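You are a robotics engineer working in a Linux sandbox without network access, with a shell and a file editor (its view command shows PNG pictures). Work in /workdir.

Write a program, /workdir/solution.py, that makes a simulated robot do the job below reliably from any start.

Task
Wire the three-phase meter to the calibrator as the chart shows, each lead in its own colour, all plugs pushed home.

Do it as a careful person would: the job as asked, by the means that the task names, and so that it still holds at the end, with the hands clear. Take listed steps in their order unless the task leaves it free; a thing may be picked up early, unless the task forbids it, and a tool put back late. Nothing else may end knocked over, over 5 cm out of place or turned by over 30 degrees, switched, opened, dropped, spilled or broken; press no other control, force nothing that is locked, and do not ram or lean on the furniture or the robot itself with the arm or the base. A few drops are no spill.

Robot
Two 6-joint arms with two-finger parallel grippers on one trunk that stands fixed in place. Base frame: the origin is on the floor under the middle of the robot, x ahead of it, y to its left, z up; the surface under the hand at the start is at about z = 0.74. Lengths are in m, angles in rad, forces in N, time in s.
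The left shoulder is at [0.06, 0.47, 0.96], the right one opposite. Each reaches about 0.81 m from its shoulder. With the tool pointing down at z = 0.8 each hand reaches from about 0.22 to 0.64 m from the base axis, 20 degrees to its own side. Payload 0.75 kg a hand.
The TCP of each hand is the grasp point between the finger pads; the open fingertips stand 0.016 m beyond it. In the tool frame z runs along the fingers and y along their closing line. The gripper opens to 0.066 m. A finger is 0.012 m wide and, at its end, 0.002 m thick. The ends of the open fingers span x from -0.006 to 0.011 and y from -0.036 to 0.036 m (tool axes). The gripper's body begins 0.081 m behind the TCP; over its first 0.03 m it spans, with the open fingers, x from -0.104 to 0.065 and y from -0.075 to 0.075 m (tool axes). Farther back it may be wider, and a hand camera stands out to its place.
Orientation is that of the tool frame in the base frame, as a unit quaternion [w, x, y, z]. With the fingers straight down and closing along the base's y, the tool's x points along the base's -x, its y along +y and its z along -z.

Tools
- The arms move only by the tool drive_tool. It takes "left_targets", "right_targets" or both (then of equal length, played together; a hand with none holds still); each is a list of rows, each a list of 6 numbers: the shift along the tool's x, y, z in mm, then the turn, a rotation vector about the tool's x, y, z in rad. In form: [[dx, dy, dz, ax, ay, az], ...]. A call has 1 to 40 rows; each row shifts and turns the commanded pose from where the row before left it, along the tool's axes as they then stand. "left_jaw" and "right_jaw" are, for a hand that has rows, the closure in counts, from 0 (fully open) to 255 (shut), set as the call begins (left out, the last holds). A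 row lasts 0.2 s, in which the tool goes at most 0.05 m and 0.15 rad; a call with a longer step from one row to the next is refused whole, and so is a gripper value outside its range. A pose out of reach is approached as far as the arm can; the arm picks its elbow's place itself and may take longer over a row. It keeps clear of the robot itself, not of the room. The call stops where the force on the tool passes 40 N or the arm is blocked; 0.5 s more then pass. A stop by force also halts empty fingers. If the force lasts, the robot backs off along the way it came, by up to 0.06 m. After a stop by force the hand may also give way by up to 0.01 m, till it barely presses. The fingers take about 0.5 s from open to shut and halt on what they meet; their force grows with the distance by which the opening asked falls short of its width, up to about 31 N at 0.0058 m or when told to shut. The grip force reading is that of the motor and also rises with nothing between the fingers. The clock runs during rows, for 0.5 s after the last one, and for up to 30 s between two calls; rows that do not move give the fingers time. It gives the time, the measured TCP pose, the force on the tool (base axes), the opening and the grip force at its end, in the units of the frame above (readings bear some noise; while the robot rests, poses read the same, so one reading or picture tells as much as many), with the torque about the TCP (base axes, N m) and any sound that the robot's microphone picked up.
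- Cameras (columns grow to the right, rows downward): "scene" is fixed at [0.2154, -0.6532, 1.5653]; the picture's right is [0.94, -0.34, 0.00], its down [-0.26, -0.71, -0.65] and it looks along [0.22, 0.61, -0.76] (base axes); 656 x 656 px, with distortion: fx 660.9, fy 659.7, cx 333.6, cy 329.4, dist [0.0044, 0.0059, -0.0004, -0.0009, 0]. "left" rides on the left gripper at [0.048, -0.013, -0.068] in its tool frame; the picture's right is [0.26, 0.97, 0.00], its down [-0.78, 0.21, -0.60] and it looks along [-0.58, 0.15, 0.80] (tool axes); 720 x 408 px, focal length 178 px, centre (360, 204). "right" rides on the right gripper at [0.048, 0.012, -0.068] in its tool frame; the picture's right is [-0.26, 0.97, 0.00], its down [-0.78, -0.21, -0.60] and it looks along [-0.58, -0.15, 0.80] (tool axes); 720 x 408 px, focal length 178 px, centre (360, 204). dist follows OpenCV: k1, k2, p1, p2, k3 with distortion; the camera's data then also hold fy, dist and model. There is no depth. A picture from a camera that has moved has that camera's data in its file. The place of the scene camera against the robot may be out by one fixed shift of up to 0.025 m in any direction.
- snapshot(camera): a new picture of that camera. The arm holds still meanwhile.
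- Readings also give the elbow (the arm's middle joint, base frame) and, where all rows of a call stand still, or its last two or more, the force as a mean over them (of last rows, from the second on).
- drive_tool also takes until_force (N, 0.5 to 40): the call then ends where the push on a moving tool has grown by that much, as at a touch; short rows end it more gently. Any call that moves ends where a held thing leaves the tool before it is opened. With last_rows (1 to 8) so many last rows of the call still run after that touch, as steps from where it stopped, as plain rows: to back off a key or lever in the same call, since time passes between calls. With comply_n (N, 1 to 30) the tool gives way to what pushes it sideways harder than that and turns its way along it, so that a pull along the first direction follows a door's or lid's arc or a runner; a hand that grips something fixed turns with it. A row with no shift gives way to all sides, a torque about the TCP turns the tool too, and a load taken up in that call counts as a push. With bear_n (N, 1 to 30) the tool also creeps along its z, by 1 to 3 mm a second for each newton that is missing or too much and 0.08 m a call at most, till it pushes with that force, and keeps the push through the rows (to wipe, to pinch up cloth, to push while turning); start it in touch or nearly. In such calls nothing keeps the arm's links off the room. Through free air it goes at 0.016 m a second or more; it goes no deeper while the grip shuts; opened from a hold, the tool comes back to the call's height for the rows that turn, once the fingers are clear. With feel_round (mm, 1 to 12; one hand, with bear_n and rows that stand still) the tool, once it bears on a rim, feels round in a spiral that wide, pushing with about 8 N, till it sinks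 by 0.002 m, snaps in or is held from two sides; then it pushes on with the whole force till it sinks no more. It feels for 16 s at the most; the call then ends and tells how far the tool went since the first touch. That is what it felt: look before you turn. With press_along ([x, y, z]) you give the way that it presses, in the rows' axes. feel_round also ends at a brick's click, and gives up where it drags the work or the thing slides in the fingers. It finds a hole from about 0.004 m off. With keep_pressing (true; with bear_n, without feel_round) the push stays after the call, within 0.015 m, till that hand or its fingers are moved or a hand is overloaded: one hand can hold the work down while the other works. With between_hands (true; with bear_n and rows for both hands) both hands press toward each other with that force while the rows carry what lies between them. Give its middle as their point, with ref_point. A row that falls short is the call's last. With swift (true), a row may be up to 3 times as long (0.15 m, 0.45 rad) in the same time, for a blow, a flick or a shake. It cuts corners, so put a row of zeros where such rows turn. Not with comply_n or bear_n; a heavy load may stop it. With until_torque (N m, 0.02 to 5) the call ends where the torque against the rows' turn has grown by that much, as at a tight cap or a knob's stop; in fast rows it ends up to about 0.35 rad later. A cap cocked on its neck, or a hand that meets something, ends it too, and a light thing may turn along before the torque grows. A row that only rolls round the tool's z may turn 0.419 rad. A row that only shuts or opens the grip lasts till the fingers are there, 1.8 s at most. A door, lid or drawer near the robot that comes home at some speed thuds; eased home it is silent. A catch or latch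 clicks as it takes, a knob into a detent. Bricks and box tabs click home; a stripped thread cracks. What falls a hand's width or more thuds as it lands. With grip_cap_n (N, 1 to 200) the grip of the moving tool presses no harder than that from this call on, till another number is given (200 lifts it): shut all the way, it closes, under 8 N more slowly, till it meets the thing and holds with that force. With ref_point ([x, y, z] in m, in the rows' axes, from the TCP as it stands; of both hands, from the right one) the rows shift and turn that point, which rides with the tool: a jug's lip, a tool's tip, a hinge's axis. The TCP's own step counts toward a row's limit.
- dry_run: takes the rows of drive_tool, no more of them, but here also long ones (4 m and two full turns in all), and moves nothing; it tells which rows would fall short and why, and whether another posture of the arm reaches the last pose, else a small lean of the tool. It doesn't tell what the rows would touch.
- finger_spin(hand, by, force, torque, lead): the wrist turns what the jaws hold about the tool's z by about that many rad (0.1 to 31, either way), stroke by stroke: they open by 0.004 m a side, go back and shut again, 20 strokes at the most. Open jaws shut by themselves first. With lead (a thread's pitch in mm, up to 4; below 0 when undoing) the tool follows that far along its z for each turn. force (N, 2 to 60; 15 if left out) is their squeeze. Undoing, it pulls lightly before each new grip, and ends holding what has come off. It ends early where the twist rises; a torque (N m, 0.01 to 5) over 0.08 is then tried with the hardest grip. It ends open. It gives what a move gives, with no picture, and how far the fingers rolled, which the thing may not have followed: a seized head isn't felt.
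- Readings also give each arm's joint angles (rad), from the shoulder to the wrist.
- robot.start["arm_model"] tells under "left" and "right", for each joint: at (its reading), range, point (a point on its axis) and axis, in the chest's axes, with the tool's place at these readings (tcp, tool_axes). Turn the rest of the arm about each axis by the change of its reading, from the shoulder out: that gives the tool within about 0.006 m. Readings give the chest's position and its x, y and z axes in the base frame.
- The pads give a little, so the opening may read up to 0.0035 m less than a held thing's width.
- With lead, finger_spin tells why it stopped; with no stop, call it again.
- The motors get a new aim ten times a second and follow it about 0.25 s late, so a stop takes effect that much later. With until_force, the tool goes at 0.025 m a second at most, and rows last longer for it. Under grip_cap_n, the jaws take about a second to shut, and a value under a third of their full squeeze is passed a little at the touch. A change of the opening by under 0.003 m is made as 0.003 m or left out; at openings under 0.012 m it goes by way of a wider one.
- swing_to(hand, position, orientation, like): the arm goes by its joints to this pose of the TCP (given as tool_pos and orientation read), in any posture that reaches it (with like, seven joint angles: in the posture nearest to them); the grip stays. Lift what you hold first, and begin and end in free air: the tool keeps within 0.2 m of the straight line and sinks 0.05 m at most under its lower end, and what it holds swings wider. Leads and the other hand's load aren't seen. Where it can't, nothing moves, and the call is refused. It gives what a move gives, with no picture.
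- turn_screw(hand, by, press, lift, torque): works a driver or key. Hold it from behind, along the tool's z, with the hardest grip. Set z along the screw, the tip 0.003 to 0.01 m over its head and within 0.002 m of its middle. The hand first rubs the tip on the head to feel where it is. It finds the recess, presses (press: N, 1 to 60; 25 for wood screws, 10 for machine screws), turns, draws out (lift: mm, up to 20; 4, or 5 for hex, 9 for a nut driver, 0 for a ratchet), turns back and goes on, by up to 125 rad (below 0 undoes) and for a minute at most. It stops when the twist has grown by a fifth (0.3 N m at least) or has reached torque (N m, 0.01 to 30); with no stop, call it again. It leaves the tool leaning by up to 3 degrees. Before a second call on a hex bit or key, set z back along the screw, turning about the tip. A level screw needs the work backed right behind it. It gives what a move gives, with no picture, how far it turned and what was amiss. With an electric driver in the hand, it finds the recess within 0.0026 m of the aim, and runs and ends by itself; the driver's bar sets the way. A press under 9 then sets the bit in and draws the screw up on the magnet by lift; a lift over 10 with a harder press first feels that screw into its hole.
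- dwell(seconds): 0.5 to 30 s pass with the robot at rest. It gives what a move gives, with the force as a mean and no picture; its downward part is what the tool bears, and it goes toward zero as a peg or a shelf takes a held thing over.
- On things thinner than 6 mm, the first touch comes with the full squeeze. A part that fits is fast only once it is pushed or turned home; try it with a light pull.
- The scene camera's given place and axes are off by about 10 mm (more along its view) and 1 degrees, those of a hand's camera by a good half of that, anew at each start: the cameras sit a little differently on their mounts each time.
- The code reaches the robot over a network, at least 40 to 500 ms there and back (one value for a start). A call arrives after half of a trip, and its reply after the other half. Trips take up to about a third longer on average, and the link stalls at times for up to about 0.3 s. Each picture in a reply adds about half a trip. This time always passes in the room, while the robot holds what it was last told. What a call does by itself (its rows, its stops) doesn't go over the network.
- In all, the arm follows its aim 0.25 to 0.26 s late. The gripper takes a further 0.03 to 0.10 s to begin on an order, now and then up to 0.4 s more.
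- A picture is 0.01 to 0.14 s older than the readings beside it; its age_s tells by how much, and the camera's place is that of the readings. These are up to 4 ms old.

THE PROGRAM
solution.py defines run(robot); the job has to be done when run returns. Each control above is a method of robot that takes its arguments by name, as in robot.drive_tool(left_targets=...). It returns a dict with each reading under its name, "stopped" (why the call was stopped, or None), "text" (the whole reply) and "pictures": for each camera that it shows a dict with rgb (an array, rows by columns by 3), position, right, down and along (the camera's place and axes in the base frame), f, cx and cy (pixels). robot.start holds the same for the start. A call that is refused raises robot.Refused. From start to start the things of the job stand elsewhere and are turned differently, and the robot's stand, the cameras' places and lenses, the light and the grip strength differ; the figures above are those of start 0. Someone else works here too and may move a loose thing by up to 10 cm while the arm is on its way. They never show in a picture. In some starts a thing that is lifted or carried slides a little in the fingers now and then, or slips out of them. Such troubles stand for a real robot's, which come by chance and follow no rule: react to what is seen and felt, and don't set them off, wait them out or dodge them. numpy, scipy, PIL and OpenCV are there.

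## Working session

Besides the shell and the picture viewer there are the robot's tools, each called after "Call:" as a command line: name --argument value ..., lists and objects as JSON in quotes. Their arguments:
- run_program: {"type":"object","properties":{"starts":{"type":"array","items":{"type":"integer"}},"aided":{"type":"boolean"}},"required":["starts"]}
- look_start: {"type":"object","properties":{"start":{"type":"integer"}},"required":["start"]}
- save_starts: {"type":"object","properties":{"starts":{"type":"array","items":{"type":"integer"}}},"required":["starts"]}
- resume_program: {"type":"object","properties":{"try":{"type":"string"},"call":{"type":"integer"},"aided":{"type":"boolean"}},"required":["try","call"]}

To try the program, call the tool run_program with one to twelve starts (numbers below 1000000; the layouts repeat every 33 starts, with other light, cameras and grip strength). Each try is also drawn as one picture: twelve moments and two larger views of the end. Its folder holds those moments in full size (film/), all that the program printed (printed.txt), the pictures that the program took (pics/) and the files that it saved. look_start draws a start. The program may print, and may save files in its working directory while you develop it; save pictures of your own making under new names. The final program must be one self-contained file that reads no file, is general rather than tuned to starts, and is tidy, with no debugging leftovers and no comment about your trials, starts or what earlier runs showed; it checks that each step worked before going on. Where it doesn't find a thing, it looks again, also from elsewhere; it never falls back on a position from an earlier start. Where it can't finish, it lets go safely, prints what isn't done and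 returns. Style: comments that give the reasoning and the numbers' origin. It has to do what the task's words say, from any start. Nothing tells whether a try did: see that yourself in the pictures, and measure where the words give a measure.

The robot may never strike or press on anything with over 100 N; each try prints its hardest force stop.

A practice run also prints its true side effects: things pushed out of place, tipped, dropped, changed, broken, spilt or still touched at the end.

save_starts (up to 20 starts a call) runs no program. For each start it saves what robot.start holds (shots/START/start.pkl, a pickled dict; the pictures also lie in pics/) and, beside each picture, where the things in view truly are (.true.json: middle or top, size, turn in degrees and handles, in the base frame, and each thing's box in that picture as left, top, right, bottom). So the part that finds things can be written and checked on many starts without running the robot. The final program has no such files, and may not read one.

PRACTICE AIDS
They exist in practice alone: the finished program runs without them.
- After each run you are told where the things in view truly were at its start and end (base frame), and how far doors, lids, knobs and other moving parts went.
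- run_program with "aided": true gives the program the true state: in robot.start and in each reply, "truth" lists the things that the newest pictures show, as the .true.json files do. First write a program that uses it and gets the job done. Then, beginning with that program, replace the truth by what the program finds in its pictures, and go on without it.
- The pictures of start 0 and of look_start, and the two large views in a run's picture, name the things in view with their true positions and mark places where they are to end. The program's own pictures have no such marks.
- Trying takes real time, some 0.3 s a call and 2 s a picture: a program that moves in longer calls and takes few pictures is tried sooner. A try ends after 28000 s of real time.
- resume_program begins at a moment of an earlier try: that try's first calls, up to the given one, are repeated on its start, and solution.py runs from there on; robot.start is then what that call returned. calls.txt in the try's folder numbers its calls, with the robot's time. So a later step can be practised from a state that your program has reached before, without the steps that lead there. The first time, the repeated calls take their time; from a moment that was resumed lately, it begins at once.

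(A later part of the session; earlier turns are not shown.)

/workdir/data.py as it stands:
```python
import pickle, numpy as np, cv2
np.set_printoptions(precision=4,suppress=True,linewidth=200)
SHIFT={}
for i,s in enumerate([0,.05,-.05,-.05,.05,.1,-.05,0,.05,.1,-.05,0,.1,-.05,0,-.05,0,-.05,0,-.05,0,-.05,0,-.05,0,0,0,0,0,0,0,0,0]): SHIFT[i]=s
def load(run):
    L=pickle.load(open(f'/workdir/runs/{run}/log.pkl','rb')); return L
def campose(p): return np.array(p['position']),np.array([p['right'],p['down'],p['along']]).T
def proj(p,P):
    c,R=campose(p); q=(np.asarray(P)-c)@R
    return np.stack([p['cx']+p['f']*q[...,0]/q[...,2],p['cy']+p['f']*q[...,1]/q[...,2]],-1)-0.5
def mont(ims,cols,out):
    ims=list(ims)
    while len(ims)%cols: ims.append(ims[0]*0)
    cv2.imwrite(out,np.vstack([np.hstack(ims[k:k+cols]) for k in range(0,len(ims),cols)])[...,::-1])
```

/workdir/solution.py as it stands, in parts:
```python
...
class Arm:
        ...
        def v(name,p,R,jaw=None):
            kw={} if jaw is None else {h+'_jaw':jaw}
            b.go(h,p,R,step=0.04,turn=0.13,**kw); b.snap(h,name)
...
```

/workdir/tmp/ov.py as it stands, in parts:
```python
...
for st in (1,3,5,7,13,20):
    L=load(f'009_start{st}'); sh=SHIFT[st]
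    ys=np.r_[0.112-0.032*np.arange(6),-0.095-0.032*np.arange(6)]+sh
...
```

View /workdir/tmp/a.png

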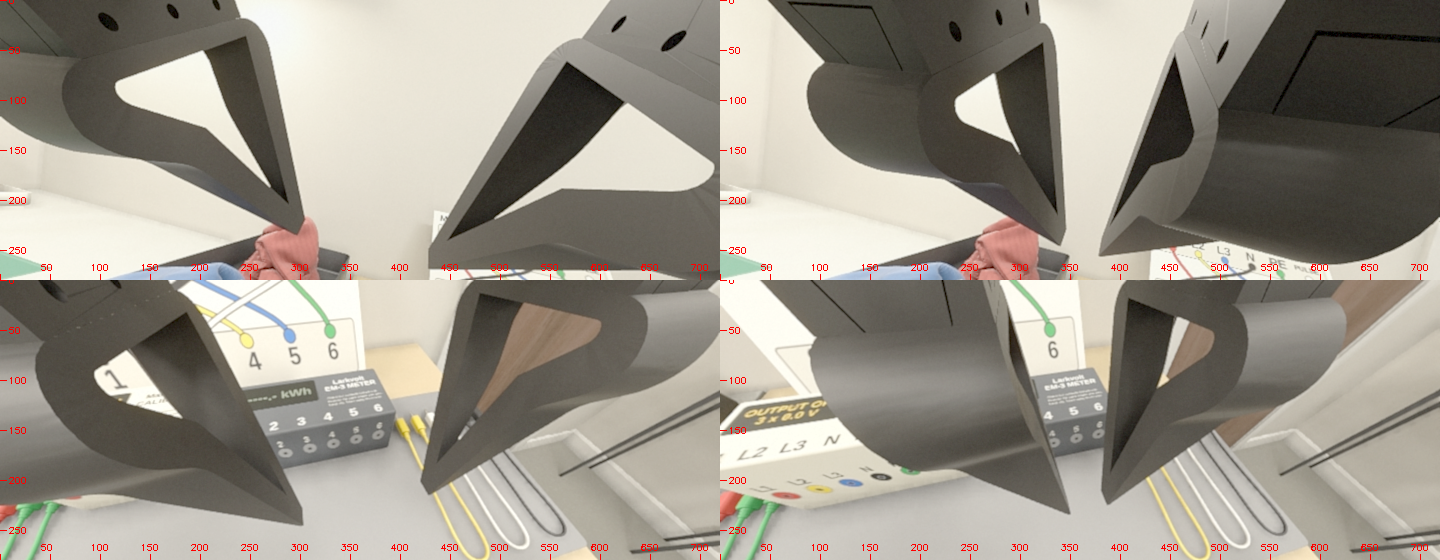

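```bash
cd /workdir && cat > tmp/f2.py <<'E'
import sys; sys.path.insert(0,'/workdir')
from data import *
import pickle
from scipy.optimize import least_squares
from scipy.spatial.transform import Rotation as Rot
s=pickle.load(open('shots/0/start.pkl','rb'))
def pose(r,h):
    q=r[h+'_orientation']; return np.array(r[h+'_tool_pos']),Rot.from_quat([q[1],q[2],q[3],q[0]]).as_matrix()
M={}
for h in('left','right'):
    cs=[];Rs=[]
    for i in range(33):
        s=pickle.load(open(f'shots/{i}/start.pkl','rb'))
        p,R=pose(s,h); c,C=campose(s['pictures'][h]); cs.append(R.T@(c-p)); Rs.append(R.T@C)
    M[h]=(np.mean(cs,0),Rot.from_matrix(Rs).mean().as_matrix()); print(h,M[h][0],np.std(cs,0),M[h][1].T, np.degrees((Rot.from_matrix(Rs)*Rot.from_matrix(Rs).mean().inv()).magnitude().max()))
pickle.dump(M,open('tmp/mount.pkl','wb'))
def pr(h,X,d):
    c,C=M[h]; q=(np.array(X)-c-d[:3])@(Rot.from_rotvec(d[3:]).as_matrix()@C)
    return np.array([359.5-178.1*q[0]/q[2],203.5-178.1*q[1]/q[2]])
# (hand,gap,side,pt,uv)
O=[('right',.0661,1,'near',(303,245)),('right',.0661,1,'far',(302,229)),('right',.0661,-1,'near',(429,214)),('right',.0661,-1,'far',(421,200)),
('right',.0191,1,'near',(350,233)),('right',.0191,1,'far',(348,218)),('right',.0191,-1,'near',(388,224)),('right',.0191,-1,'far',(382,210)),
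('left',.0661,1,'near',(298,234)),('left',.0661,1,'far',(305,220)),('left',.0661,-1,'near',(429,263)),('left',.0661,-1,'far',(429,246)),
('left',.0191,1,'near',(340,245)),('left',.0191,1,'far',(345,229)),('left',.0191,-1,'near',(380,255)),('left',.0191,-1,'far',(381,238)),
('right',.0661,1,'h1',(187,32)),('right',.0661,-1,'h1',(481,13)),('right',.0191,-1,'h1',(410,17)),('left',.0661,1,'h1',(246,36)),('left',.0661,-1,'h1',(568,62)),('left',.0191,1,'h1',(324,43)),('left',.0191,-1,'h1',(456,56)),
('right',.0661,1,'h2',(272,212)),('right',.0661,-1,'h2',(438,183)),('right',.0191,-1,'h2',(390,192)),('left',.0661,1,'h2',(288,204)),('left',.0661,-1,'h2',(448,241)),('left',.0191,1,'h2',(337,214)),('left',.0191,-1,'h2',(393,225)),
]
names=['near','far','h1','h2']
def res(x):
    D={'right':x[:6],'left':x[6:12]}; P=dict(zip(names,x[12:].reshape(-1,3)))
    r=[pr(h,P[n]*[1,sd,1]+[0,sd*g/2,0],D[h])-uv for h,g,sd,n,uv in O]
    return np.r_[np.concatenate(r),x[:3]/.006,x[6:9]/.006,x[3:6]/.012,x[9:12]/.012,(P['near'][2]+P['far'][2]-.032)/.001,(P['near'][0]+P['far'][0]-0.005)/0.002]
x0=np.r_[np.zeros(12),.011,0,.016,-.006,0,.016,-.01,0,-.05,0,0,0]
r=least_squares(res,x0,x_scale=0.001); print(r.x[:12].reshape(2,6)*1000); print(r.x[12:].reshape(-1,3)*1000); print(np.abs(r.fun).max(),r.fun.std())
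D={'right':r.x[:6],'left':r.x[6:12]}
def back(h,uv,y):
    c,C=M[h]; d=D[h]; v=Rot.from_rotvec(d[3:]).as_matrix()@C@[(359.5-uv[0])/178.1,(203.5-uv[1])/178.1,1]; o=c+d[:3]
    return np.round((o+v*(y-o[1])/v[1])*1000,1)
for uv in [(305,220),(268,45),(262,28),(248,18),(150,43),(85,58),(66,75),(62,98),(70,122),(95,145),(135,160),(180,170),(240,203),(298,234)]: print(uv,back('left',uv,.033),end=';')
print()
for uv in [(421,200),(452,15),(620,3),(642,22),(648,48),(638,78),(605,105),(570,122),(545,133),(490,172),(429,214)]: print(uv,back('right',uv,-.033),end=';')
E
python3 tmp/f2.py
```

```text
left [ 0.0476 -0.0126 -0.0679] [0.0004 0.0004 0.0002] [[ 0.2563  0.9666 -0.    ]
 [-0.7755  0.2056 -0.5969]
 [-0.577   0.153   0.8023]] 0.20118096020062184
right [ 0.0474  0.0126 -0.0684] [0.0004 0.0004 0.0002] [[-0.2565  0.9665 -0.0004]
 [-0.7756 -0.2061 -0.5966]
 [-0.5768 -0.1527  0.8025]] 0.20009849935303112
[[  1.2173   1.5377   5.6341  -7.0375  -9.7584 -13.7248]
 [ -8.1114   5.1637   0.4674   9.9822   8.5411  12.2872]]
[[  6.7238   0.2586  16.7857]
 [ -1.3408  -0.4235  15.1296]
 [-18.5104   7.3077 -54.1053]
 [ -0.2899   3.7103  -0.0203]]
9.327557690685808 1.572264434242851
(305, 220) [-1.9 33.  16.8];(268, 45) [-17.3  33.  -53.1];(262, 28) [-17.   33.  -56.5];(248, 18) [-12.9  33.  -58.9];(150, 43) [ 12.   33.  -59.4];(85, 58) [ 20.6  33.  -59.8];(66, 75) [ 23.7  33.  -58.9];(62, 98) [ 25.9  33.  -57.2];(70, 122) [ 27.5  33.  -55. ];(95, 145) [ 28.  33. -52.];(135, 160) [ 26.4  33.  -48. ];(180, 170) [ 22.8  33.  -42.6];(240, 203) [ 18.4  33.  -25.7];(298, 234) [ 6.8 33.  16.9];
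(421, 200) [ -2.5 -33.   15.2];(452, 15) [-22.  -33.  -53.6];(620, 3) [ 19.5 -33.  -59.2];(642, 22) [ 23.9 -33.  -57.8];(648, 48) [ 26.9 -33.  -55.6];(638, 78) [ 28.9 -33.  -52.6];(605, 105) [ 28.5 -33.  -48.5];(570, 122) [ 26.3 -33.  -44.5];(545, 133) [ 24.1 -33.  -40.9];(490, 172) [ 19.6 -33.  -25.5];(429, 214) [  7.  -33.   15.3];
```

```bash
cd /workdir && cat > vis0.py <<'E'
import numpy as np, cv2
from scipy.spatial.transform import Rotation as Rot
def sample(img,uv):
    sh=uv.shape[:-1]; m=uv.reshape(-1,2).astype(np.float32); n=len(m); pad=(-n)%512
    m=np.vstack([m,np.zeros((pad,2),np.float32)]).reshape(-1,512,2)
    o=cv2.remap(img,m,None,cv2.INTER_LINEAR,borderMode=cv2.BORDER_REPLICATE)
    return o.reshape((-1,)+img.shape[2:])[:n].reshape(sh+img.shape[2:])
def edges(img,uv,n,reach):
    s=np.arange(-reach-1.5,reach+1.51,0.5); t=n[:,::-1]*[1,-1]
    pts=uv[:,None]+s[None,:,None]*n[:,None]
    prof=sum(sample(img,pts+k*t[:,None]) for k in(-1,0,1))/3
    step=prof[:,4:]-prof[:,:-4]; s=s[2:-2]
    w=step*np.exp(-0.5*(s/(1.2*reach))**2)
    k=np.clip(np.argmax(w,1),1,len(s)-2); i=np.arange(len(k))
    a,b,c=step[i,k-1],step[i,k],step[i,k+1]
    d=np.clip(0.5*(a-c)/np.minimum(a-2*b+c,-1e-6),-1,1)
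    return s[k]+0.5*d,b
E
cat > tmp/f3.py <<'E'
import sys; sys.path.insert(0,'/workdir')
from data import *; from vis0 import *
from scipy.optimize import least_squares
M=pickle.load(open('tmp/mount.pkl','rb'))
gap={'f100':.040,'f255':0.,'look0':.066,'look2':.066,'xfer':.027,'leads0':.066,'leads1':.066}
shots=[]
for st in (1,3,5,7,13,20):
    for n,c,r in load(f'009_start{st}'):
        if n in gap: shots.append(((st,c),c,gap[n],np.log(r['pictures'][c]['rgb'].astype('f4').mean(2)+30),r['pictures'][c]['rgb'],n))
keys=sorted({s[0] for s in shots})
def verts(g):  # mm
    xa,xb,t0,xc,xd,t1,xao,xbo,xco,xdo,y1,y0=g
    return np.array([[xa,y0,16],[xb,y0,16],[xao,t0,16],[xbo,t0,16],[xc,y1,-35],[xd,y1,-35],[xco,t1,-35],[xdo,t1,-35]])/1000
G=np.array([-2,7,2,-15,21,16,-2,7,-15,21,0,0.])
def pr(h,X,d):
    c,C=M[h]; q=(X-c-d[:3])@(Rot.from_rotvec(d[3:]).as_matrix()@C)
    return np.array([359.5,203.5])+178.1*q[:,:2]/q[:,2:]
D={k:np.zeros(6) for k in keys}
def pts(h,g,G,d):
    out=[]
    for sd in(1,-1):
        V=(verts(G)+[0,g/2,0])*[1,sd,1]; uv=pr(h,V,d); H=cv2.convexHull(uv.astype('f4'),returnPoints=False)[:,0]
        for i,j in zip(H,np.roll(H,-1)):
            if i>3 and j>3: continue
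            e=uv[j]-uv[i]; L=np.linalg.norm(e); n=np.array([e[1],-e[0]])/L
            if n@(uv[i]-uv.mean(0))<0:n=-n
            if L<6: continue
            m=int(np.ceil(L/7))
            for t in (np.arange(m)+.5)/m:
                if min(t,1-t)*L>2: out.append((sd,i,j,t,*n))
    return np.array(out)
def P3(S,g,G):
    V=verts(G)+[0,g/2,0]; X=V[S[:,1].astype(int)]*(1-S[:,3:4])+V[S[:,2].astype(int)]*S[:,3:4]; X[:,1]*=S[:,0]; return X
# coarse
for k in keys:
    best=None
    sh=[s for s in shots if s[0]==k and s[5] in('f100','leads1','look2')]
    SS=[pts(s[1],s[2],G,np.zeros(6)) for s in sh]; XX=[P3(S,s[2],G) for S,s in zip(SS,sh)]; B=[cv2.GaussianBlur(s[3],(0,0),2) for s in sh]
    for d in np.mgrid[-15:16:2,-15:16:2,-15:16:2].reshape(3,-1).T/1000:
        sc=0
        for s,S,X,b in zip(sh,SS,XX,B):
            u=pr(s[1],X,np.r_[d,0,0,0]); v=sample(b,np.stack([u+3*S[:,4:],u-3*S[:,4:]])); sc+=(v[0]-v[1]).mean()
        if best is None or sc>best[0]: best=(sc,d)
    D[k][:3]=best[1]
for reach in (6,5,3,2,2):
    obs=[]
    for k,h,g,im,_,nm in shots:
        S=pts(h,g,G,D[k]); u=pr(h,P3(S,g,G),D[k]); o,w=edges(im,u,S[:,4:],reach); ok=(w>0.15)&(u>3).all(1)&(u<[716,404]).all(1)
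        obs.append((S[ok],(u+o[:,None]*S[:,4:])[ok]))
    def res(x):
        r=[((pr(s[1],P3(S,s[2],x[:12]),x[12+6*keys.index(s[0]):][:6]/1000)-u)*S[:,4:]).sum(1) for s,(S,u) in zip(shots,obs)]
        d=x[12:].reshape(-1,6)
        return np.r_[np.concatenate(r)/0.5,(d/[6,6,6,12,12,12]).ravel(),(x[:12]-G)/8,(x[0]+x[1]-5)/0.05]
    r=least_squares(res,np.r_[G,np.concatenate([D[k] for k in keys])*1000],loss='cauchy',max_nfev=6)
    G=r.x[:12]; D={k:r.x[12+6*i:][:6]/1000 for i,k in enumerate(keys)}
    print(reach,G.round(2),np.median(np.abs(r.fun))*.5)
for k in keys: print(k,(D[k]*1000).round(1))
pickle.dump((G,D),open('tmp/finger.pkl','wb'))
E
time python3 tmp/f3.py
```

```text
6 [ -2.55   7.94   2.01 -19.7   22.63  23.19  -2.     6.92 -15.    18.14   3.65  -0.42] 0.6315391601099218
5 [ -2.59   8.07   1.6  -21.04  22.82  23.92  -2.     7.54 -15.    17.71   4.55  -0.54] 0.4412183309818406
3 [ -2.67   4.08   1.7  -21.19  22.53  24.33  -2.     7.12 -15.    17.28   4.99  -0.1 ] 0.28254031223055154
2 [ -2.66   4.09   1.68 -21.17  22.49  24.32  -2.     7.07 -15.    17.25   5.    -0.1 ] 0.24611110398347705
2 [ -2.85   8.65   1.52 -21.05  22.14  24.1   -2.     6.93 -15.    17.12   5.01   0.03] 0.14947934077000608
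(1, 'left') [ 3.2 -0.5 -3.6  7.2  1.6 -5.6]
(1, 'right') [ -0.1   4.1   1.6 -13.8   7.8   5.7]
(3, 'left') [ 0.6  2.2 -3.2 -5.5 -4.6  2.9]
(3, 'right') [ 8.2 -0.3 -0.4 -1.  -1.4 -1.2]
(5, 'left') [ -6.9   1.2   8.6 -12.7  -9.4 -11.8]
(5, 'right') [ 1.2 -6.8  7.9 -7.1  2.6  4.4]
(7, 'left') [-3.9  0.   7.2 -4.   1.4 12.5]
(7, 'right') [-4.7 -1.4  2.4  3.8  2.8  6.5]
(13, 'left') [ 3.1 -4.7 -7.9 -0.6  1.3 -0.1]
(13, 'right') [-4.9 -2.  11.4  2.9 -5.7 -6.6]
(20, 'left') [ 0.4  4.4  0.7 -2.4 -2.3 -8. ]
(20, 'right') [-2.   1.   0.3  2.5  4.3  5.4]
real	0m13.656s
user	0m16.709s
sys	0m0.320s
```

```bash
cd /workdir && rm -f tmp/a.png; cat > tmp/f4.py <<'E'
import sys; sys.path.insert(0,'/workdir')
from data import *; from vis0 import *
from scipy.spatial import ConvexHull
M=pickle.load(open('tmp/mount.pkl','rb')); G,D=pickle.load(open('tmp/finger.pkl','rb'))
W=np.array([[-2.85,0,16],[8.65,0,16],[-2,1.5,16],[6.9,1.5,16],[-21,5,-35],[22.1,5,-35],[-15,24,-35],[17.1,24,-35]])/1000
def prism(prof,y0,y1): return np.array([[x,y,z] for (x,z),a,b in zip(prof,y0,y1) for y in(a,b)])/1000
B=prism([(-21,-35),(22.1,-35),(27,-43),(30,-50),(29.5,-57),(24,-62),(20,-85),(-28,-85),(-28,-55)],[5,5,5.5,6,6,6,6,6,6],[24,24,26,28,30,32,36,36,30])
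def mask(h,d,g):
    c,C=M[h]; o=c+d[:3]; R=Rot.from_rotvec(d[3:]).as_matrix()@C
    u,v=np.meshgrid(np.arange(720),np.arange(408)); ray=np.stack([(u-359.5)/178.1,(v-203.5)/178.1,np.ones(u.shape)],-1)@R.T
    m=np.zeros(u.shape,bool)
    for sd in(1,-1):
        for V in (W,B):
            E=ConvexHull((V+[0,g/2,0])*[1,sd,1]).equations
            den=ray@E[:,:3].T; t=-(E[:,:3]@o+E[:,3])/den
            m|=np.maximum(np.where(den<0,t,-9).max(-1),0)<np.where(den>0,t,9).min(-1)
    return m
ims=[]
for st,h,nm,g in ((1,'right','xfer',.027),(13,'left','f255',0),(5,'left','f100',.04),(3,'right','near',.013)):
    n,c,r=[x for x in load(f'009_start{st}') if x[0]==nm and x[1]==h][-1]
    im=(255*(r['pictures'][c]['rgb']/255.)**0.6).astype('u1'); m=mask(h,D[st,h],g).astype('u1')
    im[(m-cv2.erode(m,np.ones((2,2),'u1')))>0]=(255,0,0); ims.append(im[::-1,::-1][:290])
mont(ims,2,'tmp/a.png')
E
python3 tmp/f4.py
```

```text
(no output)
```

View /workdir/tmp/a.png

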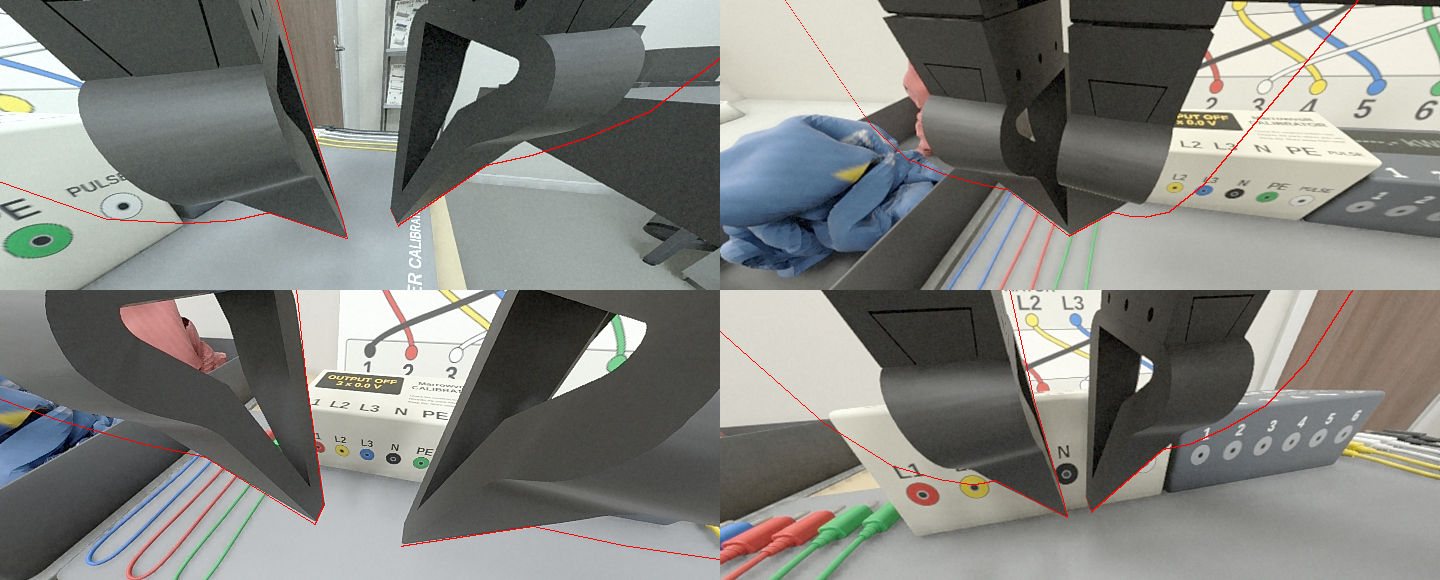

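```bash
cd /workdir && rm -f tmp/a.png; cat > tmp/f5.py <<'E'
import sys; sys.path.insert(0,'/workdir')
from data import *; from vis0 import *
from scipy.optimize import least_squares
M=pickle.load(open('tmp/mount.pkl','rb')); _,D=pickle.load(open('tmp/finger.pkl','rb'))
gap={'f100':.040,'f255':0.,'look0':.066,'look2':.066,'xfer':.027,'leads1':.066,'far':.013}
shots=[]
for st in (1,3,5,7,13,20):
    for n,c,r in load(f'009_start{st}'):
        if n in gap: shots.append(((st,c),c,gap[n],np.log(r['pictures'][c]['rgb'].astype('f4').mean(2)+30),r['pictures'][c]['rgb'],n))
keys=sorted({s[0] for s in shots})
def verts(g):  # mm
    xa,xb,t0,xc,xd,t1,xdo,zk,y1,y2,xbo,x1,z1,x2,z2,x3,z3,x4,z4,t2=g
    W=[[xa,0,16],[xb,0,16],[xa+1,t0,16],[xbo,t0,16],[xc,y1,zk],[xd,y2,zk],[xc+3,t1,zk],[xdo,t1,zk]]
    B=W[4:]+[[x,y,z] for x,z in((x1,z1),(x2,z2),(x3,z3),(x4,z4)) for y in(y2,t2)]
    return np.array(W+B)/1000
G=np.array([-2.8,8.6,1.5,-17,19,20,15,-27,2,2,7,24,-41,28,-48,28.5,-54,24,-59,20.])
def pr(h,X,d):
    c,C=M[h]; q=(X-c-d[:3])@(Rot.from_rotvec(d[3:]).as_matrix()@C)
    return np.array([359.5,203.5])+178.1*q[:,:2]/np.maximum(q[:,2:],0.002)
def pts(h,g,G,d):
    out=[];hulls=[]
    for sd in(1,-1):
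        V=(verts(G)+[0,g/2,0])*[1,sd,1]; uv=pr(h,V,d)
        for idx in (np.arange(8),np.arange(8,20)):
            H=idx[cv2.convexHull(uv[idx].astype('f4'),returnPoints=False)[:,0]]; hulls.append((sd,H,uv))
    for a,(sd,H,uv) in enumerate(hulls):
        for i,j in zip(H,np.roll(H,-1)):
            if 3<i<12 and 3<j<12: continue
            if {i,j}&{8,10} or {i,j}=={18,19}: continue
            e=uv[j]-uv[i]; L=np.linalg.norm(e); n=np.array([e[1],-e[0]])/L
            if n@(uv[i]-uv[H].mean(0))<0:n=-n
            if L<6: continue
            m=int(np.ceil(L/9))
            for t in (np.arange(m)+.5)/m:
                p=uv[i]+t*e
                if min(t,1-t)*L>2 and all(cv2.pointPolygonTest(u2[H2].astype('f4'),tuple(p+n),False)<0 for b,(_,H2,u2) in enumerate(hulls) if b!=a): out.append((sd,i,j,t,*n))
    return np.array(out)
def P3(S,g,G):
    V=verts(G)+[0,g/2,0]; X=V[S[:,1].astype(int)]*(1-S[:,3:4])+V[S[:,2].astype(int)]*S[:,3:4]; X[:,1]*=S[:,0]; return X
N=len(G)
for reach in (16,12,8,5,3,2,2):
    obs=[]
    for k,h,g,im,_,nm in shots:
        S=pts(h,g,G,D[k]); u=pr(h,P3(S,g,G),D[k]); o,w=edges(im,u,S[:,4:],reach); ok=(w>0.25)&(u>3).all(1)&(u<[716,404]).all(1)
        obs.append((S[ok],(u+o[:,None]*S[:,4:])[ok]))
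    def res(x):
        r=[((pr(s[1],P3(S,s[2],x[:N]),x[N+6*keys.index(s[0]):][:6]/1000)-u)*S[:,4:]).sum(1)*np.where(S[:,1]<8,1,0.3) for s,(S,u) in zip(shots,obs)]
        d=x[N:].reshape(-1,6)
        return np.r_[np.concatenate(r)/(reach/4),(d/[6,6,6,12,12,12]).ravel(),(x[:N]-G)/2,(x[0]+x[1]-5.5)/0.05]
    r=least_squares(res,np.r_[G,np.concatenate([D[k] for k in keys])*1000],loss='cauchy',max_nfev=5)
    G=r.x[:N]; D={k:r.x[N+6*i:][:6]/1000 for i,k in enumerate(keys)}
    print(reach,G.round(1),np.median(np.abs(r.fun))*reach/4)
for k in keys: print(k,(D[k]*1000).round(1))
pickle.dump((G,D),open('tmp/finger2.pkl','wb'))
ims=[]
for st,h,nm in ((1,'right','xfer'),(13,'left','f255'),(5,'left','f100'),(3,'right','far')):
    s=[s for s in shots if s[0]==(st,h) and s[5]==nm][-1]; im=(255*(s[4]/255.)**0.6).astype('u1')
    S=pts(h,s[2],G,D[s[0]])
    for u in pr(h,P3(S,s[2],G),D[s[0]]): cv2.circle(im,tuple(np.round(u).astype(int)),1,(255,0,0),-1)
    ims.append(im[::-1,::-1][:290])
mont(ims,2,'tmp/a.png')
E
time python3 tmp/f5.py
```

```text
16 [ -2.4   7.8   1.2 -18.2  18.9  20.3  15.7 -26.2   4.4   2.6   6.7  23.  -41.7  27.7 -48.5  28.  -53.3  23.9 -58.9  22.3] 0.5191312591557451
12 [  5.7  15.9   4.3 -13.6  27.9  22.1  23.8 -29.8   5.6   3.5  11.7  23.  -41.7  34.4 -49.6  34.  -52.8  27.6 -61.4  25.2] 0.579626610047367
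8 [  4.8  15.  -13.4 -14.3  28.6  23.6  24.  -33.1   5.5   4.   33.8  23.  -41.7  33.8 -48.6  33.3 -53.2  27.4 -60.4  25.6] 0.48210523398107885
5 [ 11.9  14.8 -15.2 -14.9  27.2  23.8  22.4 -25.3   6.8   4.6  34.7  22.4 -41.6  33.2 -40.   32.7 -45.7  27.3 -52.1  25.7] 0.67739384249897
3 [ 22.9  14.6 -16.6 -16.3  26.2  25.2  20.8 -18.6   7.    4.8  35.4  11.3 -41.8  32.8 -33.8  32.4 -39.8  27.1 -46.2  25.8] 0.5313181087372831
2 [ 22.5  14.6 -16.5 -16.9  26.4  26.4  20.3 -17.2   7.5   4.9  34.7  12.5 -40.5  32.7 -31.8  32.4 -37.9  27.3 -44.4  25.9] 0.4653794634770263
2 [ 22.3  14.5 -16.1 -17.4  26.3  27.2  20.  -17.7   7.6   4.9  32.8  12.3 -40.7  32.3 -31.8  32.2 -38.   27.3 -44.4  25.9] 0.4329691439150446
(1, 'left') [ 9.9 -0.  11.2 10.5 -1.6 -2.7]
(1, 'right') [ 6.2  4.1 17.1 -7.8  6.   7.2]
(3, 'left') [ 6.9  2.4 12.7 -4.8 -7.5  2.1]
(3, 'right') [14.9 -1.2 14.3 -4.  -5.  -9.2]
(5, 'left') [ -1.8  -1.2  24.3 -39.9   3.1 -38.9]
(5, 'right') [  7.8  -6.9  22.6  -5.1 -10.    3.2]
(7, 'left') [ 2.  -0.5 22.  -8.3  9.2  5. ]
(7, 'right') [ 1.8 -2.1 16.7 -4.   9.1  0.5]
(13, 'left') [ 9.9 -4.5  7.4  1.8 -8.5 -0.6]
(13, 'right') [ 0.7  0.  27.  22.1 -2.4 18.1]
(20, 'left') [ 6.8  4.3 15.4 -7.2 -0.3 -9.6]
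(20, 'right') [ 4.2  0.9 15.8  7.2  2.1  6.1]
real	0m20.192s
user	0m24.885s
sys	0m0.349s
```

View /workdir/tmp/a.png

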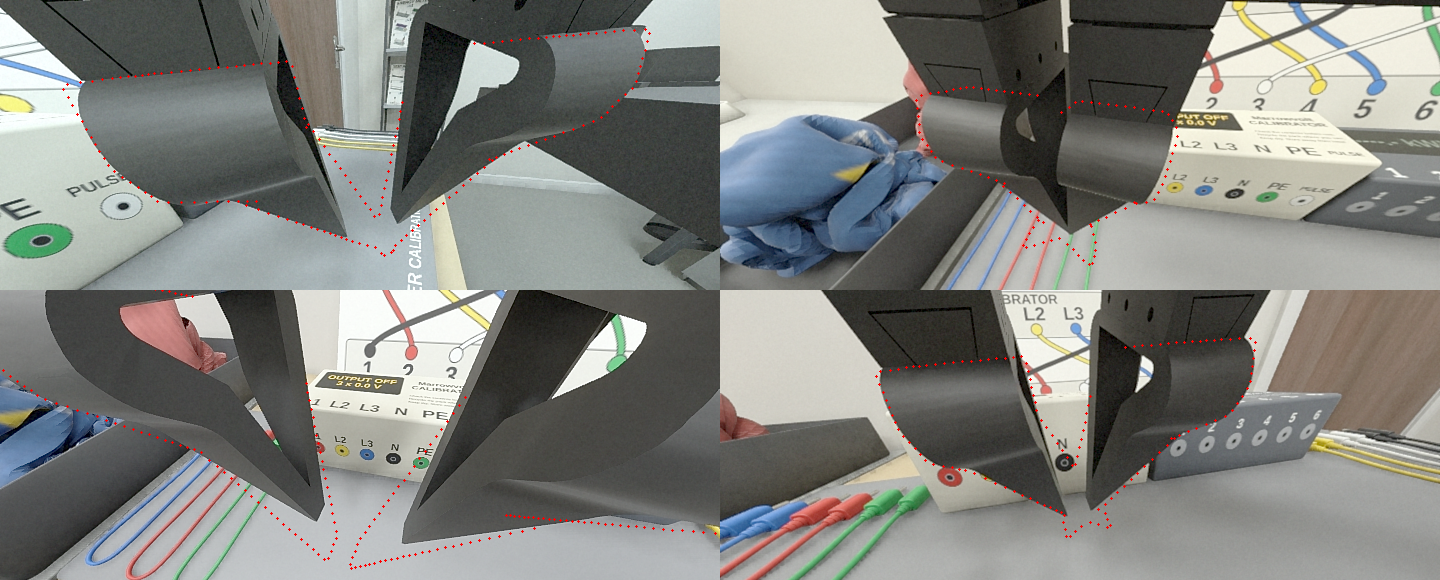

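```bash
cd /workdir
mkdir -p src && cat > src/10_geom.py <<'E'
import itertools

import cv2
import numpy as np
from scipy.optimize import least_squares, linear_sum_assignment
from scipy.spatial import ConvexHull
from scipy.spatial.transform import Rotation

MM = 0.001
HANDS = ("left", "right")
SIDE = {"left": 1, "right": -1}
UP = np.array([0.0, 0.0, 1.0])


# ------------------------------------------------------------------ geometry

def turn(vector):
    return Rotation.from_rotvec(vector).as_matrix()


def turn_of(matrix):
    return Rotation.from_matrix(matrix).as_rotvec()


def frame(position=(0, 0, 0), axes=np.eye(3)):
    T = np.eye(4)
    T[:3, :3], T[:3, 3] = axes, position
    return T


def inverse(T):
    return frame(-T[:3, :3].T @ T[:3, 3], T[:3, :3].T)


def nudge(T, d):
    """T shifted by d[:3] and turned by d[3:], both in its own axes."""
    return T @ frame(d[:3], turn(d[3:]))


def apply(T, points):
    return np.asarray(points) @ T[:3, :3].T + T[:3, 3]


def heading(T):
    return np.arctan2(T[1, 0], T[0, 0])


def wrap(angle):
    return (angle + np.pi) % (2 * np.pi) - np.pi


def solve(residual, x, scale, rounds=8):
    """Gauss-Newton least squares; scale is the natural size of each unknown."""
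    x, scale = np.array(x, float), np.asarray(scale, float)
    for _ in range(rounds):
        r = residual(x)
        J = np.array([(residual(x + 1e-3 * s * e) - r) / 1e-3
                      for s, e in zip(scale, np.eye(len(x)))]).T
        step = np.linalg.lstsq(J, -r, rcond=None)[0]
        x += step * scale
        if np.abs(step).max() < 1e-2:
            break
    return x


def robust(r):
    """Residuals whose squares sum to the Cauchy loss: outliers lose their say."""
    return np.sign(r) * np.sqrt(np.log1p(r * r))


# ---------------------------------------------------------------- the fingers
# Tool axes, y counted from the finger's face; fitted to the fingers' outlines in the hand cameras.

WEDGE = MM * np.array([[-2.85, 0, 16], [8.65, 0, 16], [-2, 1.5, 16], [6.9, 1.5, 16],
                       [-18.2, 4.2, -27], [20, 4.2, -27], [-13, 20.5, -27], [15.5, 20.5, -27]])
KNUCKLE = np.vstack([WEDGE[4:], MM * np.array(
    [[x, y, z] for x, z in ((23, -42), (28, -48), (28.5, -54), (24, -59), (20, -62), (-29, -62))
     for y in (3, 22.5)])])
CARRIAGE = MM * np.array(list(itertools.product((-29, 21), (0, 24), (-58, -90))))


def finger_solids(gap, parts=(WEDGE, KNUCKLE, CARRIAGE)):
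    return [(part + [0, gap / 2, 0]) * [1, side, 1] for side in (1, -1) for part in parts]


def crosses(planes, origin, points):
    """Whether the line of sight from origin to each point passes through a convex solid."""
    along = (points - origin) @ planes[:, :3].T
    along = np.where(np.abs(along) < 1e-12, 1e-12, along)
    t = -(planes[:, :3] @ origin + planes[:, 3]) / along
    enter = np.maximum(np.where(along < 0, t, 0).max(-1), 0)
    return enter < np.minimum(np.where(along > 0, t, 1).min(-1), 1)


def faces(solid):
    return np.unique(ConvexHull(solid).equations.round(7), axis=0)
E
cat > src/20_shot.py <<'E'


# ------------------------------------------------------------------- pictures

def sample(image, uv):
    """Bilinear samples of an image at any array of pixel positions."""
    flat = np.clip(np.nan_to_num(uv.reshape(-1, 2)), -5000, 5000).astype(np.float32)
    padded = np.vstack([flat, np.zeros((512 - len(flat) % 512, 2), np.float32)])
    out = cv2.remap(image, padded.reshape(-1, 512, 2), None, cv2.INTER_LINEAR,
                    borderMode=cv2.BORDER_REPLICATE)
    return out.reshape((-1,) + image.shape[2:])[:len(flat)].reshape(uv.shape[:-1] + image.shape[2:])


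def find_edges(image, uv, normal, reach):
    """Along each normal, how many pixels off the image rises most steeply, and by how much."""
    s = np.arange(-reach - 1.5, reach + 1.51, 0.5)
    line = uv[:, None] + s[None, :, None] * normal[:, None]
    across = (normal[:, ::-1] * [1, -1])[:, None]
    profile = sum(sample(image, line + k * across) for k in (-1, 0, 1)) / 3
    rise, s = profile[:, 4:] - profile[:, :-4], s[2:-2]
    k = np.clip(np.argmax(rise * np.exp(-0.5 * (s / (1.2 * reach)) ** 2), 1), 1, len(s) - 2)
    a, b, c = (rise[np.arange(len(k)), k + d] for d in (-1, 0, 1))
    return s[k] + 0.5 * np.clip(0.5 * (a - c) / np.minimum(a - 2 * b + c, -1e-6), -1, 1), b


def peak(score):
    """Row and column of the highest score, to a fraction of a cell."""
    i, j = np.unravel_index(np.argmax(score), score.shape)
    if not (0 < i < score.shape[0] - 1 and 0 < j < score.shape[1] - 1):
        return None
    return np.array([k + 0.5 * (a - c) / min(a - 2 * b + c, -1e-9)
                     for k, (a, b, c) in ((i, score[i - 1:i + 2, j]), (j, score[i, j - 1:j + 2]))])


class Shot:
    """A hand camera's picture. mount is the camera in the hand, hand the hand in the room."""

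    def __init__(self, picture, gap, mount, hand, joints=None):
        self.rgb = picture["rgb"].astype(np.float32)
        self.f = picture["f"]
        self.middle = np.array([picture["cx"], picture["cy"]]) - 0.5
        self.gap, self.mount, self.hand, self.joints = gap, mount, hand, joints
        self.fingers = [faces(solid) for solid in finger_solids(gap)]

    @property
    def camera(self):
        return self.hand @ self.mount

    def pixels(self, points, camera=None):
        q = apply(inverse(self.camera if camera is None else camera), points)
        return self.middle + self.f * q[..., :2] / np.maximum(q[..., 2:], 1e-4)

    def rays(self, uv):
        d = (np.asarray(uv) - self.middle) / self.f
        return np.concatenate([d, np.ones(d.shape[:-1] + (1,))], -1) @ self.camera[:3, :3].T

    def inside(self, uv):
        return ((uv > 3) & (uv < np.array(self.rgb.shape[1::-1]) - 4)).all(-1)

    def visible(self, points, margin=0.0):
        """Points in the picture that no finger, grown by margin, hides."""
        local = apply(inverse(self.hand), points)
        seen = self.inside(self.pixels(points))
        for planes in self.fingers:
            seen &= ~crosses(planes - [0, 0, 0, margin], self.mount[:3, 3], local)
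        return seen

    def outline(self, solids, spacing):
        """Points on the outline of a union of convex solids, their outward normals in the
        picture, and the solid and the two corners that each comes from."""
        hulls = []
        for solid in solids:
            uv = self.pixels(solid)
            order = cv2.convexHull(uv.astype(np.float32), returnPoints=False)[:, 0]
            edge = uv[np.roll(order, -1)] - uv[order]
            length = np.maximum(np.linalg.norm(edge, axis=1), 1e-9)
            normal = edge[:, ::-1] * [1, -1] / length[:, None]
            normal *= np.sign(((uv[order] - uv.mean(0)) * normal).sum(1))[:, None]
            hulls.append((order, uv[order], length, normal))
        found = []
        for k, (solid, (order, _, length, normal)) in enumerate(zip(solids, hulls)):
            run = np.r_[0, np.cumsum(length)]
            at = np.arange(spacing / 2, run[-1], spacing)
            e = np.searchsorted(run, at) - 1
            t = ((at - run[e]) / length[e])[:, None]
            i, j = order[e], np.roll(order, -1)[e]
            points = solid[i] * (1 - t) + solid[j] * t
            beside = self.pixels(points) + normal[e]
            free = np.ones(len(at), bool)
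            for other, (_, corners, _, normals) in enumerate(hulls):
                if other != k:
                    free &= (beside @ normals.T - (corners * normals).sum(1)).max(1) > 0
            found.append(np.c_[points, normal[e], np.full(len(at), k), i, j][free])
        found = np.vstack(found)
        return found[:, :3], found[:, 3:5], found[:, 5:].astype(int)


def fit_mount(shots, nominal):
    """The camera's true place in the hand, from the outline of the dark fingertips."""
    images = [np.log(shot.rgb.mean(2) + 30) for shot in shots]

    def tips(shot, mount):
        shot.mount = mount
        solids = [apply(shot.hand, s) for s in finger_solids(shot.gap, [WEDGE])]
        points, normal, source = shot.outline(solids, 4)
        keep = (source[:, 1:].min(1) < 4) & shot.inside(shot.pixels(points))
        return apply(inverse(shot.hand), points[keep]), normal[keep]

    # The mount is off by about 6 mm: try shifts of up to three times that.
    shifts = MM * np.array(list(itertools.product(np.arange(-18, 19, 2), repeat=3)))
    contrast = np.zeros(len(shifts))
    for shot, image in zip(shots, images):
        points, normal = (a[::2] for a in tips(shot, nominal))
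        uv = shot.pixels(points - shifts[:, None], nominal)
        soft = cv2.GaussianBlur(image, (0, 0), 2)
        contrast += (sample(soft, uv + 3 * normal) - sample(soft, uv - 3 * normal)).mean(1)
    d = np.r_[nominal[:3, :3].T @ shifts[np.argmax(contrast)], 0, 0, 0]
    spread = np.array([6 * MM] * 3 + [0.008] * 3)
    for reach in (6, 4, 2, 2):
        seen = []
        for shot, image in zip(shots, images):
            points, normal = tips(shot, nudge(nominal, d))
            uv = shot.pixels(points, shot.mount)
            offset, rise = find_edges(image, uv, normal, reach)
            ok = rise > 0.15
            seen.append((shot, points[ok], normal[ok], (uv + offset[:, None] * normal)[ok]))

        def misfit(d):
            return np.concatenate([((shot.pixels(points, nudge(nominal, d)) - uv) * normal).sum(1)
                                   for shot, points, normal, uv in seen])

        d = solve(lambda d: np.r_[0.5 * robust(misfit(d) / (reach / 4)), d / spread], d, spread)
    return nudge(nominal, d), int((np.abs(misfit(d)) < 0.7).sum())
E
cat > src/30_arm.py <<'E'


# ------------------------------------------------------------- arm kinematics

MOVING = [0, 1, 3, 4, 5, 6]     # the readings list seven joints; the third is fixed


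class Chain:
    """Kinematics of one arm from robot.start["arm_model"]."""

    def __init__(self, model, chest):
        self.at = np.array(model["at"])[MOVING]
        self.limits = np.array(model["range"])[MOVING]
        self.points = apply(chest, np.array(model["point"])[MOVING])
        axes = np.array(model["axis"])[MOVING] @ chest[:3, :3].T
        self.axes = axes / np.linalg.norm(axes, axis=1)[:, None]
        self.skew = np.array([np.cross(np.eye(3), axis) for axis in self.axes])
        self.tool = chest @ frame(model["tcp"], turn(turn_of(np.array(model["tool_axes"]).T)))

    def forward(self, q, jacobian=False):
        a = (q - self.at)[:, None, None]
        turns = np.eye(3) + np.sin(a) * self.skew + (1 - np.cos(a)) * self.skew @ self.skew
        R, t, axes, points = np.eye(3), np.zeros(3), [], []
        for axis, point, Q in zip(self.axes, self.points, turns):
            axes.append(R @ axis)
            points.append(R @ point + t)
            R, t = R @ Q, t + R @ (point - Q @ point)
        T = frame(t, R) @ self.tool
        if not jacobian:
            return T
        return T, np.vstack([np.cross(axes, T[:3, 3] - points).T, np.transpose(axes)])

    def joints(self, target, q):
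        """The joint angles nearest to q that give this pose, and whether they truly do."""
        q = np.array(q, float)
        for _ in range(40):
            T, J = self.forward(q, True)
            error = np.r_[target[:3, 3] - T[:3, 3], turn_of(target[:3, :3] @ T[:3, :3].T)]
            if np.abs(error).max() < 1e-5:
                return q, bool(((q > self.limits[:, 0]) & (q < self.limits[:, 1])).all())
            step = np.linalg.solve(J.T @ J + 1e-5 * np.eye(6), J.T @ error)
            q += step / max(1, np.abs(step).max() / 0.3)
        return q, False
E
cat > src/40_rings.py <<'E'


# ---------------------------------------------------------------- the sockets
# A unit's frame: origin amid its socket row, x into the unit, y to the left, z up.
# Sizes as measured on the units.

PITCH, RING, HOLE = 32 * MM, 8 * MM, 2.3 * MM
SOCKETS = np.array([[0, (2.5 - k) * PITCH, 0] for k in range(6)])


def find_rows(shot):
    """Rows of six socket rings in a picture: (whether the panel is light, their pixels)."""
    # Seen by a level camera that looks along x, rings on an upright panel are circles.
    focal = 200.0
    y, z = np.meshgrid(np.arange(420, -420, -1) / focal, np.arange(20, -230, -1) / focal)
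    uv = shot.pixels(shot.camera[:3, 3] + np.stack([np.ones_like(y), y, z], -1))
    level = cv2.GaussianBlur(sample(shot.rgb, uv), (0, 0), 0.7)
    gx, gy = (cv2.Sobel(level, cv2.CV_32F, *d) / 8 for d in ((1, 0), (0, 1)))
    # Edge directions as doubled angles, so that dark-on-light and light-on-dark count alike.
    weight = shot.inside(uv) / ((gx * gx + gy * gy).sum(2) + 15)
    cos2, sin2 = (gx * gx - gy * gy).sum(2) * weight, 2 * (gx * gy).sum(2) * weight
    radii, scores = 5 * 1.12 ** np.arange(9), []
    for radius in radii:
        dy, dx = np.mgrid[-16:17, -16:17]
        r, phi = np.hypot(dx, dy), np.arctan2(dy, dx)
        rim, hole = (np.exp(-0.5 * ((r - a) / 0.8) ** 2) * (r > 0) for a in (radius, radius * HOLE / RING))
        kernel = 0.65 * rim / rim.sum() + 0.35 * hole / hole.sum()
        scores.append(cv2.filter2D(cos2, -1, kernel * np.cos(2 * phi))
                      + cv2.filter2D(sin2, -1, kernel * np.sin(2 * phi)))
    score, size = np.max(scores, 0), radii[np.argmax(scores, 0)]
    rows, cols = np.nonzero((score > 0.25) & (score == cv2.dilate(score, np.ones((11, 11)))))
    spots, sizes = np.c_[cols, rows].astype(float), size[rows, cols]
    found = []
    for a, b in itertools.permutations(range(len(spots)), 2):
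        step = spots[b] - spots[a]
        if abs(step[1]) > 0.25 * step[0] or not 0.7 < step[0] / sizes[a] * RING / PITCH < 1.4:
            continue
        row = [a, b]
        while len(row) < 6:
            step = spots[row[-1]] - spots[row[-2]]
            miss = np.linalg.norm((spots - spots[row[-1]] - step) * [1, 1.5], axis=1)
            if miss.min() > 0.14 * step[0]:
                break
            row.append(int(np.argmin(miss)))
        if len(row) == 6:
            between = sample(level, (spots[row[1:]] + spots[row[:-1]]) / 2).mean()
            ring = sample(level, spots[row] + sizes[row, None] * [0, 0.65]).mean()
            found.append((score[rows[row], cols[row]].mean(), between > ring, uv[rows[row], cols[row]]))
    return [(bool(light), uv) for _, light, uv in sorted(found, key=lambda row: -row[0])]


def measure_ring(shot, socket, reach):
    """The pixel of a socket's middle, sought within reach of its frame, and how clear it is.

    The panel is redrawn as seen from the front. Round the true middle the colours fall into
    concentric zones, so the share of their variance that such zones explain peaks there."""
    cell = 0.5 * MM
    half, span = 21, int(reach / cell) + 1
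    y, z = np.meshgrid(*[np.arange(half + span, -half - span - 1, -1) * cell] * 2)
    points = apply(socket, np.stack([0 * y, y, z], -1))
    seen = shot.visible(points, 0.7 * MM).astype(np.float32)
    if seen.sum() < 300:
        return None, 0.0
    patch = sample(shot.rgb, shot.pixels(points))
    patch = (patch - patch[seen > 0].mean(0)) * seen[..., None]
    r = np.hypot(*np.mgrid[-half:half + 1, -half:half + 1]) * cell
    bounds = [-MM, HOLE - 0.5 * MM, HOLE + 0.3 * MM, 3.6 * MM, RING - 1.3 * MM, RING - 0.4 * MM,
              RING + 0.4 * MM, RING + 1.2 * MM, 10.4 * MM]
    discs = [np.clip((b - r) / cell + 0.5, 0, 1).astype(np.float32) for b in bounds]

    def sums(image, kernel):
        return cv2.filter2D(image, -1, kernel)[half:-half, half:-half]

    count, explained = sums(seen, discs[-1]) + 1e-3, 0
    for inner, outer in zip(discs, discs[1:]):
        explained = explained + (sums(patch, outer - inner) ** 2).sum(2) / (sums(seen, outer - inner) + 1)
    mean = (sums(patch, discs[-1]) ** 2).sum(2) / count
    share = (explained - mean) / (sums((patch ** 2).sum(2), discs[-1]) - mean + 30 * count)
    share *= count > 0.6 * discs[-1].sum()
    best = peak(share)
    if best is None or count[tuple(best.round().astype(int))] < 0.66 * discs[-1].sum():
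        return None, 0.0
    dz, dy = (span - best) * cell
    return shot.pixels(apply(socket, [0, dy, dz])), float(share.max())
E
cat > dev.py <<'E'
import sys, glob, types
from data import *
S=types.ModuleType('S'); exec(''.join(open(f).read() for f in sorted(glob.glob('/workdir/src/*.py'))),S.__dict__)
globals().update({k:v for k,v in S.__dict__.items() if not k.startswith('__')})
GAP={'f100':.040,'f255':0.,'look0':.066,'look1':.066,'look2':.066,'look3':.066,'xfer':.027,'leads0':.066,'leads1':.066,'far':.013,'near':.013,'pre':.027,'pre2':.027}
NOM={h:frame(*v) for h,v in pickle.load(open('/workdir/tmp/mount.pkl','rb')).items()}
def camframe(p):
    c,R=campose(p); return frame(c,turn(turn_of(R)))
def survey(st):
    L=load(f'009_start{st}'); start=L[0][2]; out={}
    for h in HANDS:
        ch=Chain(start['arm_model'][h],frame([0,0,0.96])); shots=[]; q=ch.at
        for n,c,r in L[1:]:
            if c!=h: continue
            p=r['pictures'][c]; hand=camframe(p)@inverse(NOM[h]); q,ok=ch.joints(hand,ch.at)
            s=Shot(p,GAP[n],NOM[h],hand,q); s.name=n; s.truth=r.get('truth'); shots.append(s)
        m,n=fit_mount([s for s in shots if s.name in('f100','look3')],NOM[h])
        for s in shots: s.mount=m
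        out[h]=(ch,m,n,shots)
    return out
E
cat > tmp/t1.py <<'E'
import sys,time; sys.path.insert(0,'/workdir')
from dev import *
G,D=pickle.load(open('tmp/finger.pkl','rb'))
for st in (1,3,5,7,13,20):
    t=time.time(); o=survey(st)
    for h in HANDS:
        ch,m,n,shots=o[h]
        print(st,h,n,((m[:3,3]-NOM[h][:3,3]-D[st,h][:3])*1000).round(1),(turn_of(m[:3,:3]@NOM[h][:3,:3].T)*1000-D[st,h][3:]*1000).round(0),[(s.name,[int(l) for l,_ in find_rows(s)]) for s in shots[:6]],round(time.time()-t,1))
E
python3 tmp/t1.py
```

```text
1 left 184 [-1.   0.2  0. ] [ 1. 18.  1.] [('look0', [1]), ('look1', [0, 1]), ('look2', [0, 1]), ('look3', []), ('f100', []), ('f255', [])] 1.5
1 right 201 [-0.7 -0.  -0.1] [-1. 16.  1.] [('look0', [0]), ('look1', [1]), ('look2', [1, 0]), ('look3', []), ('f100', []), ('f255', [1])] 2.5
3 left 179 [-1.   0.3 -0.3] [ 3. 20.  1.] [('look0', [1, 1, 0, 1]), ('look1', [1]), ('look2', [1, 0, 1]), ('look3', []), ('f100', []), ('f255', [])] 1.4
3 right 183 [-0.9 -0.2 -0.3] [-2. 17.  0.] [('look0', [0, 1]), ('look1', [0, 1]), ('look2', [0, 1]), ('look3', []), ('f100', []), ('f255', [])] 2.4
5 left 221 [-1.   0.7 -0.2] [ 6. 25.  5.] [('look0', [1, 0, 1, 1]), ('look1', [1]), ('look2', [0, 1]), ('look3', []), ('f100', []), ('f255', [])] 1.3
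5 right 213 [-0.8  0.3  0. ] [ 3. 17.  3.] [('look0', [0]), ('look1', [0, 1]), ('look2', [0, 1]), ('look3', []), ('f100', []), ('f255', [])] 2.3
7 left 217 [-0.7  0.3 -0. ] [ 4. 19.  0.] [('look0', [1, 1, 0]), ('look1', [0]), ('look2', [0, 1]), ('look3', []), ('f100', []), ('f255', [])] 1.3
7 right 169 [-0.9 -0.3  0.4] [-4. 20. -1.] [('look0', [0, 1]), ('look1', []), ('look2', [1, 0]), ('look3', []), ('f100', []), ('f255', [])] 2.4
13 left 142 [-0.8  0.2 -0.1] [ 1. 16.  1.] [('look0', [1, 0]), ('look1', [1]), ('look2', [1, 0, 1]), ('look3', []), ('f100', []), ('f255', [])] 1.3
13 right 255 [-0.8 -0.1 -0.1] [-2. 22.  1.] [('look0', [0, 1]), ('look1', [1]), ('look2', [0, 1]), ('look3', []), ('f100', []), ('f255', [])] 2.3
20 left 194 [-1.1  0.4 -0.2] [ 3. 22.  2.] [('look0', [1]), ('look1', [1]), ('look2', [0, 1]), ('look3', []), ('f100', []), ('f255', [])] 1.3
20 right 188 [-0.9 -0.2  0.2] [-3. 18.  0.] [('look0', [0, 1]), ('look1', [1]), ('look2', [0, 1]), ('look3', []), ('f100', []), ('f255', [])] 2.4
```

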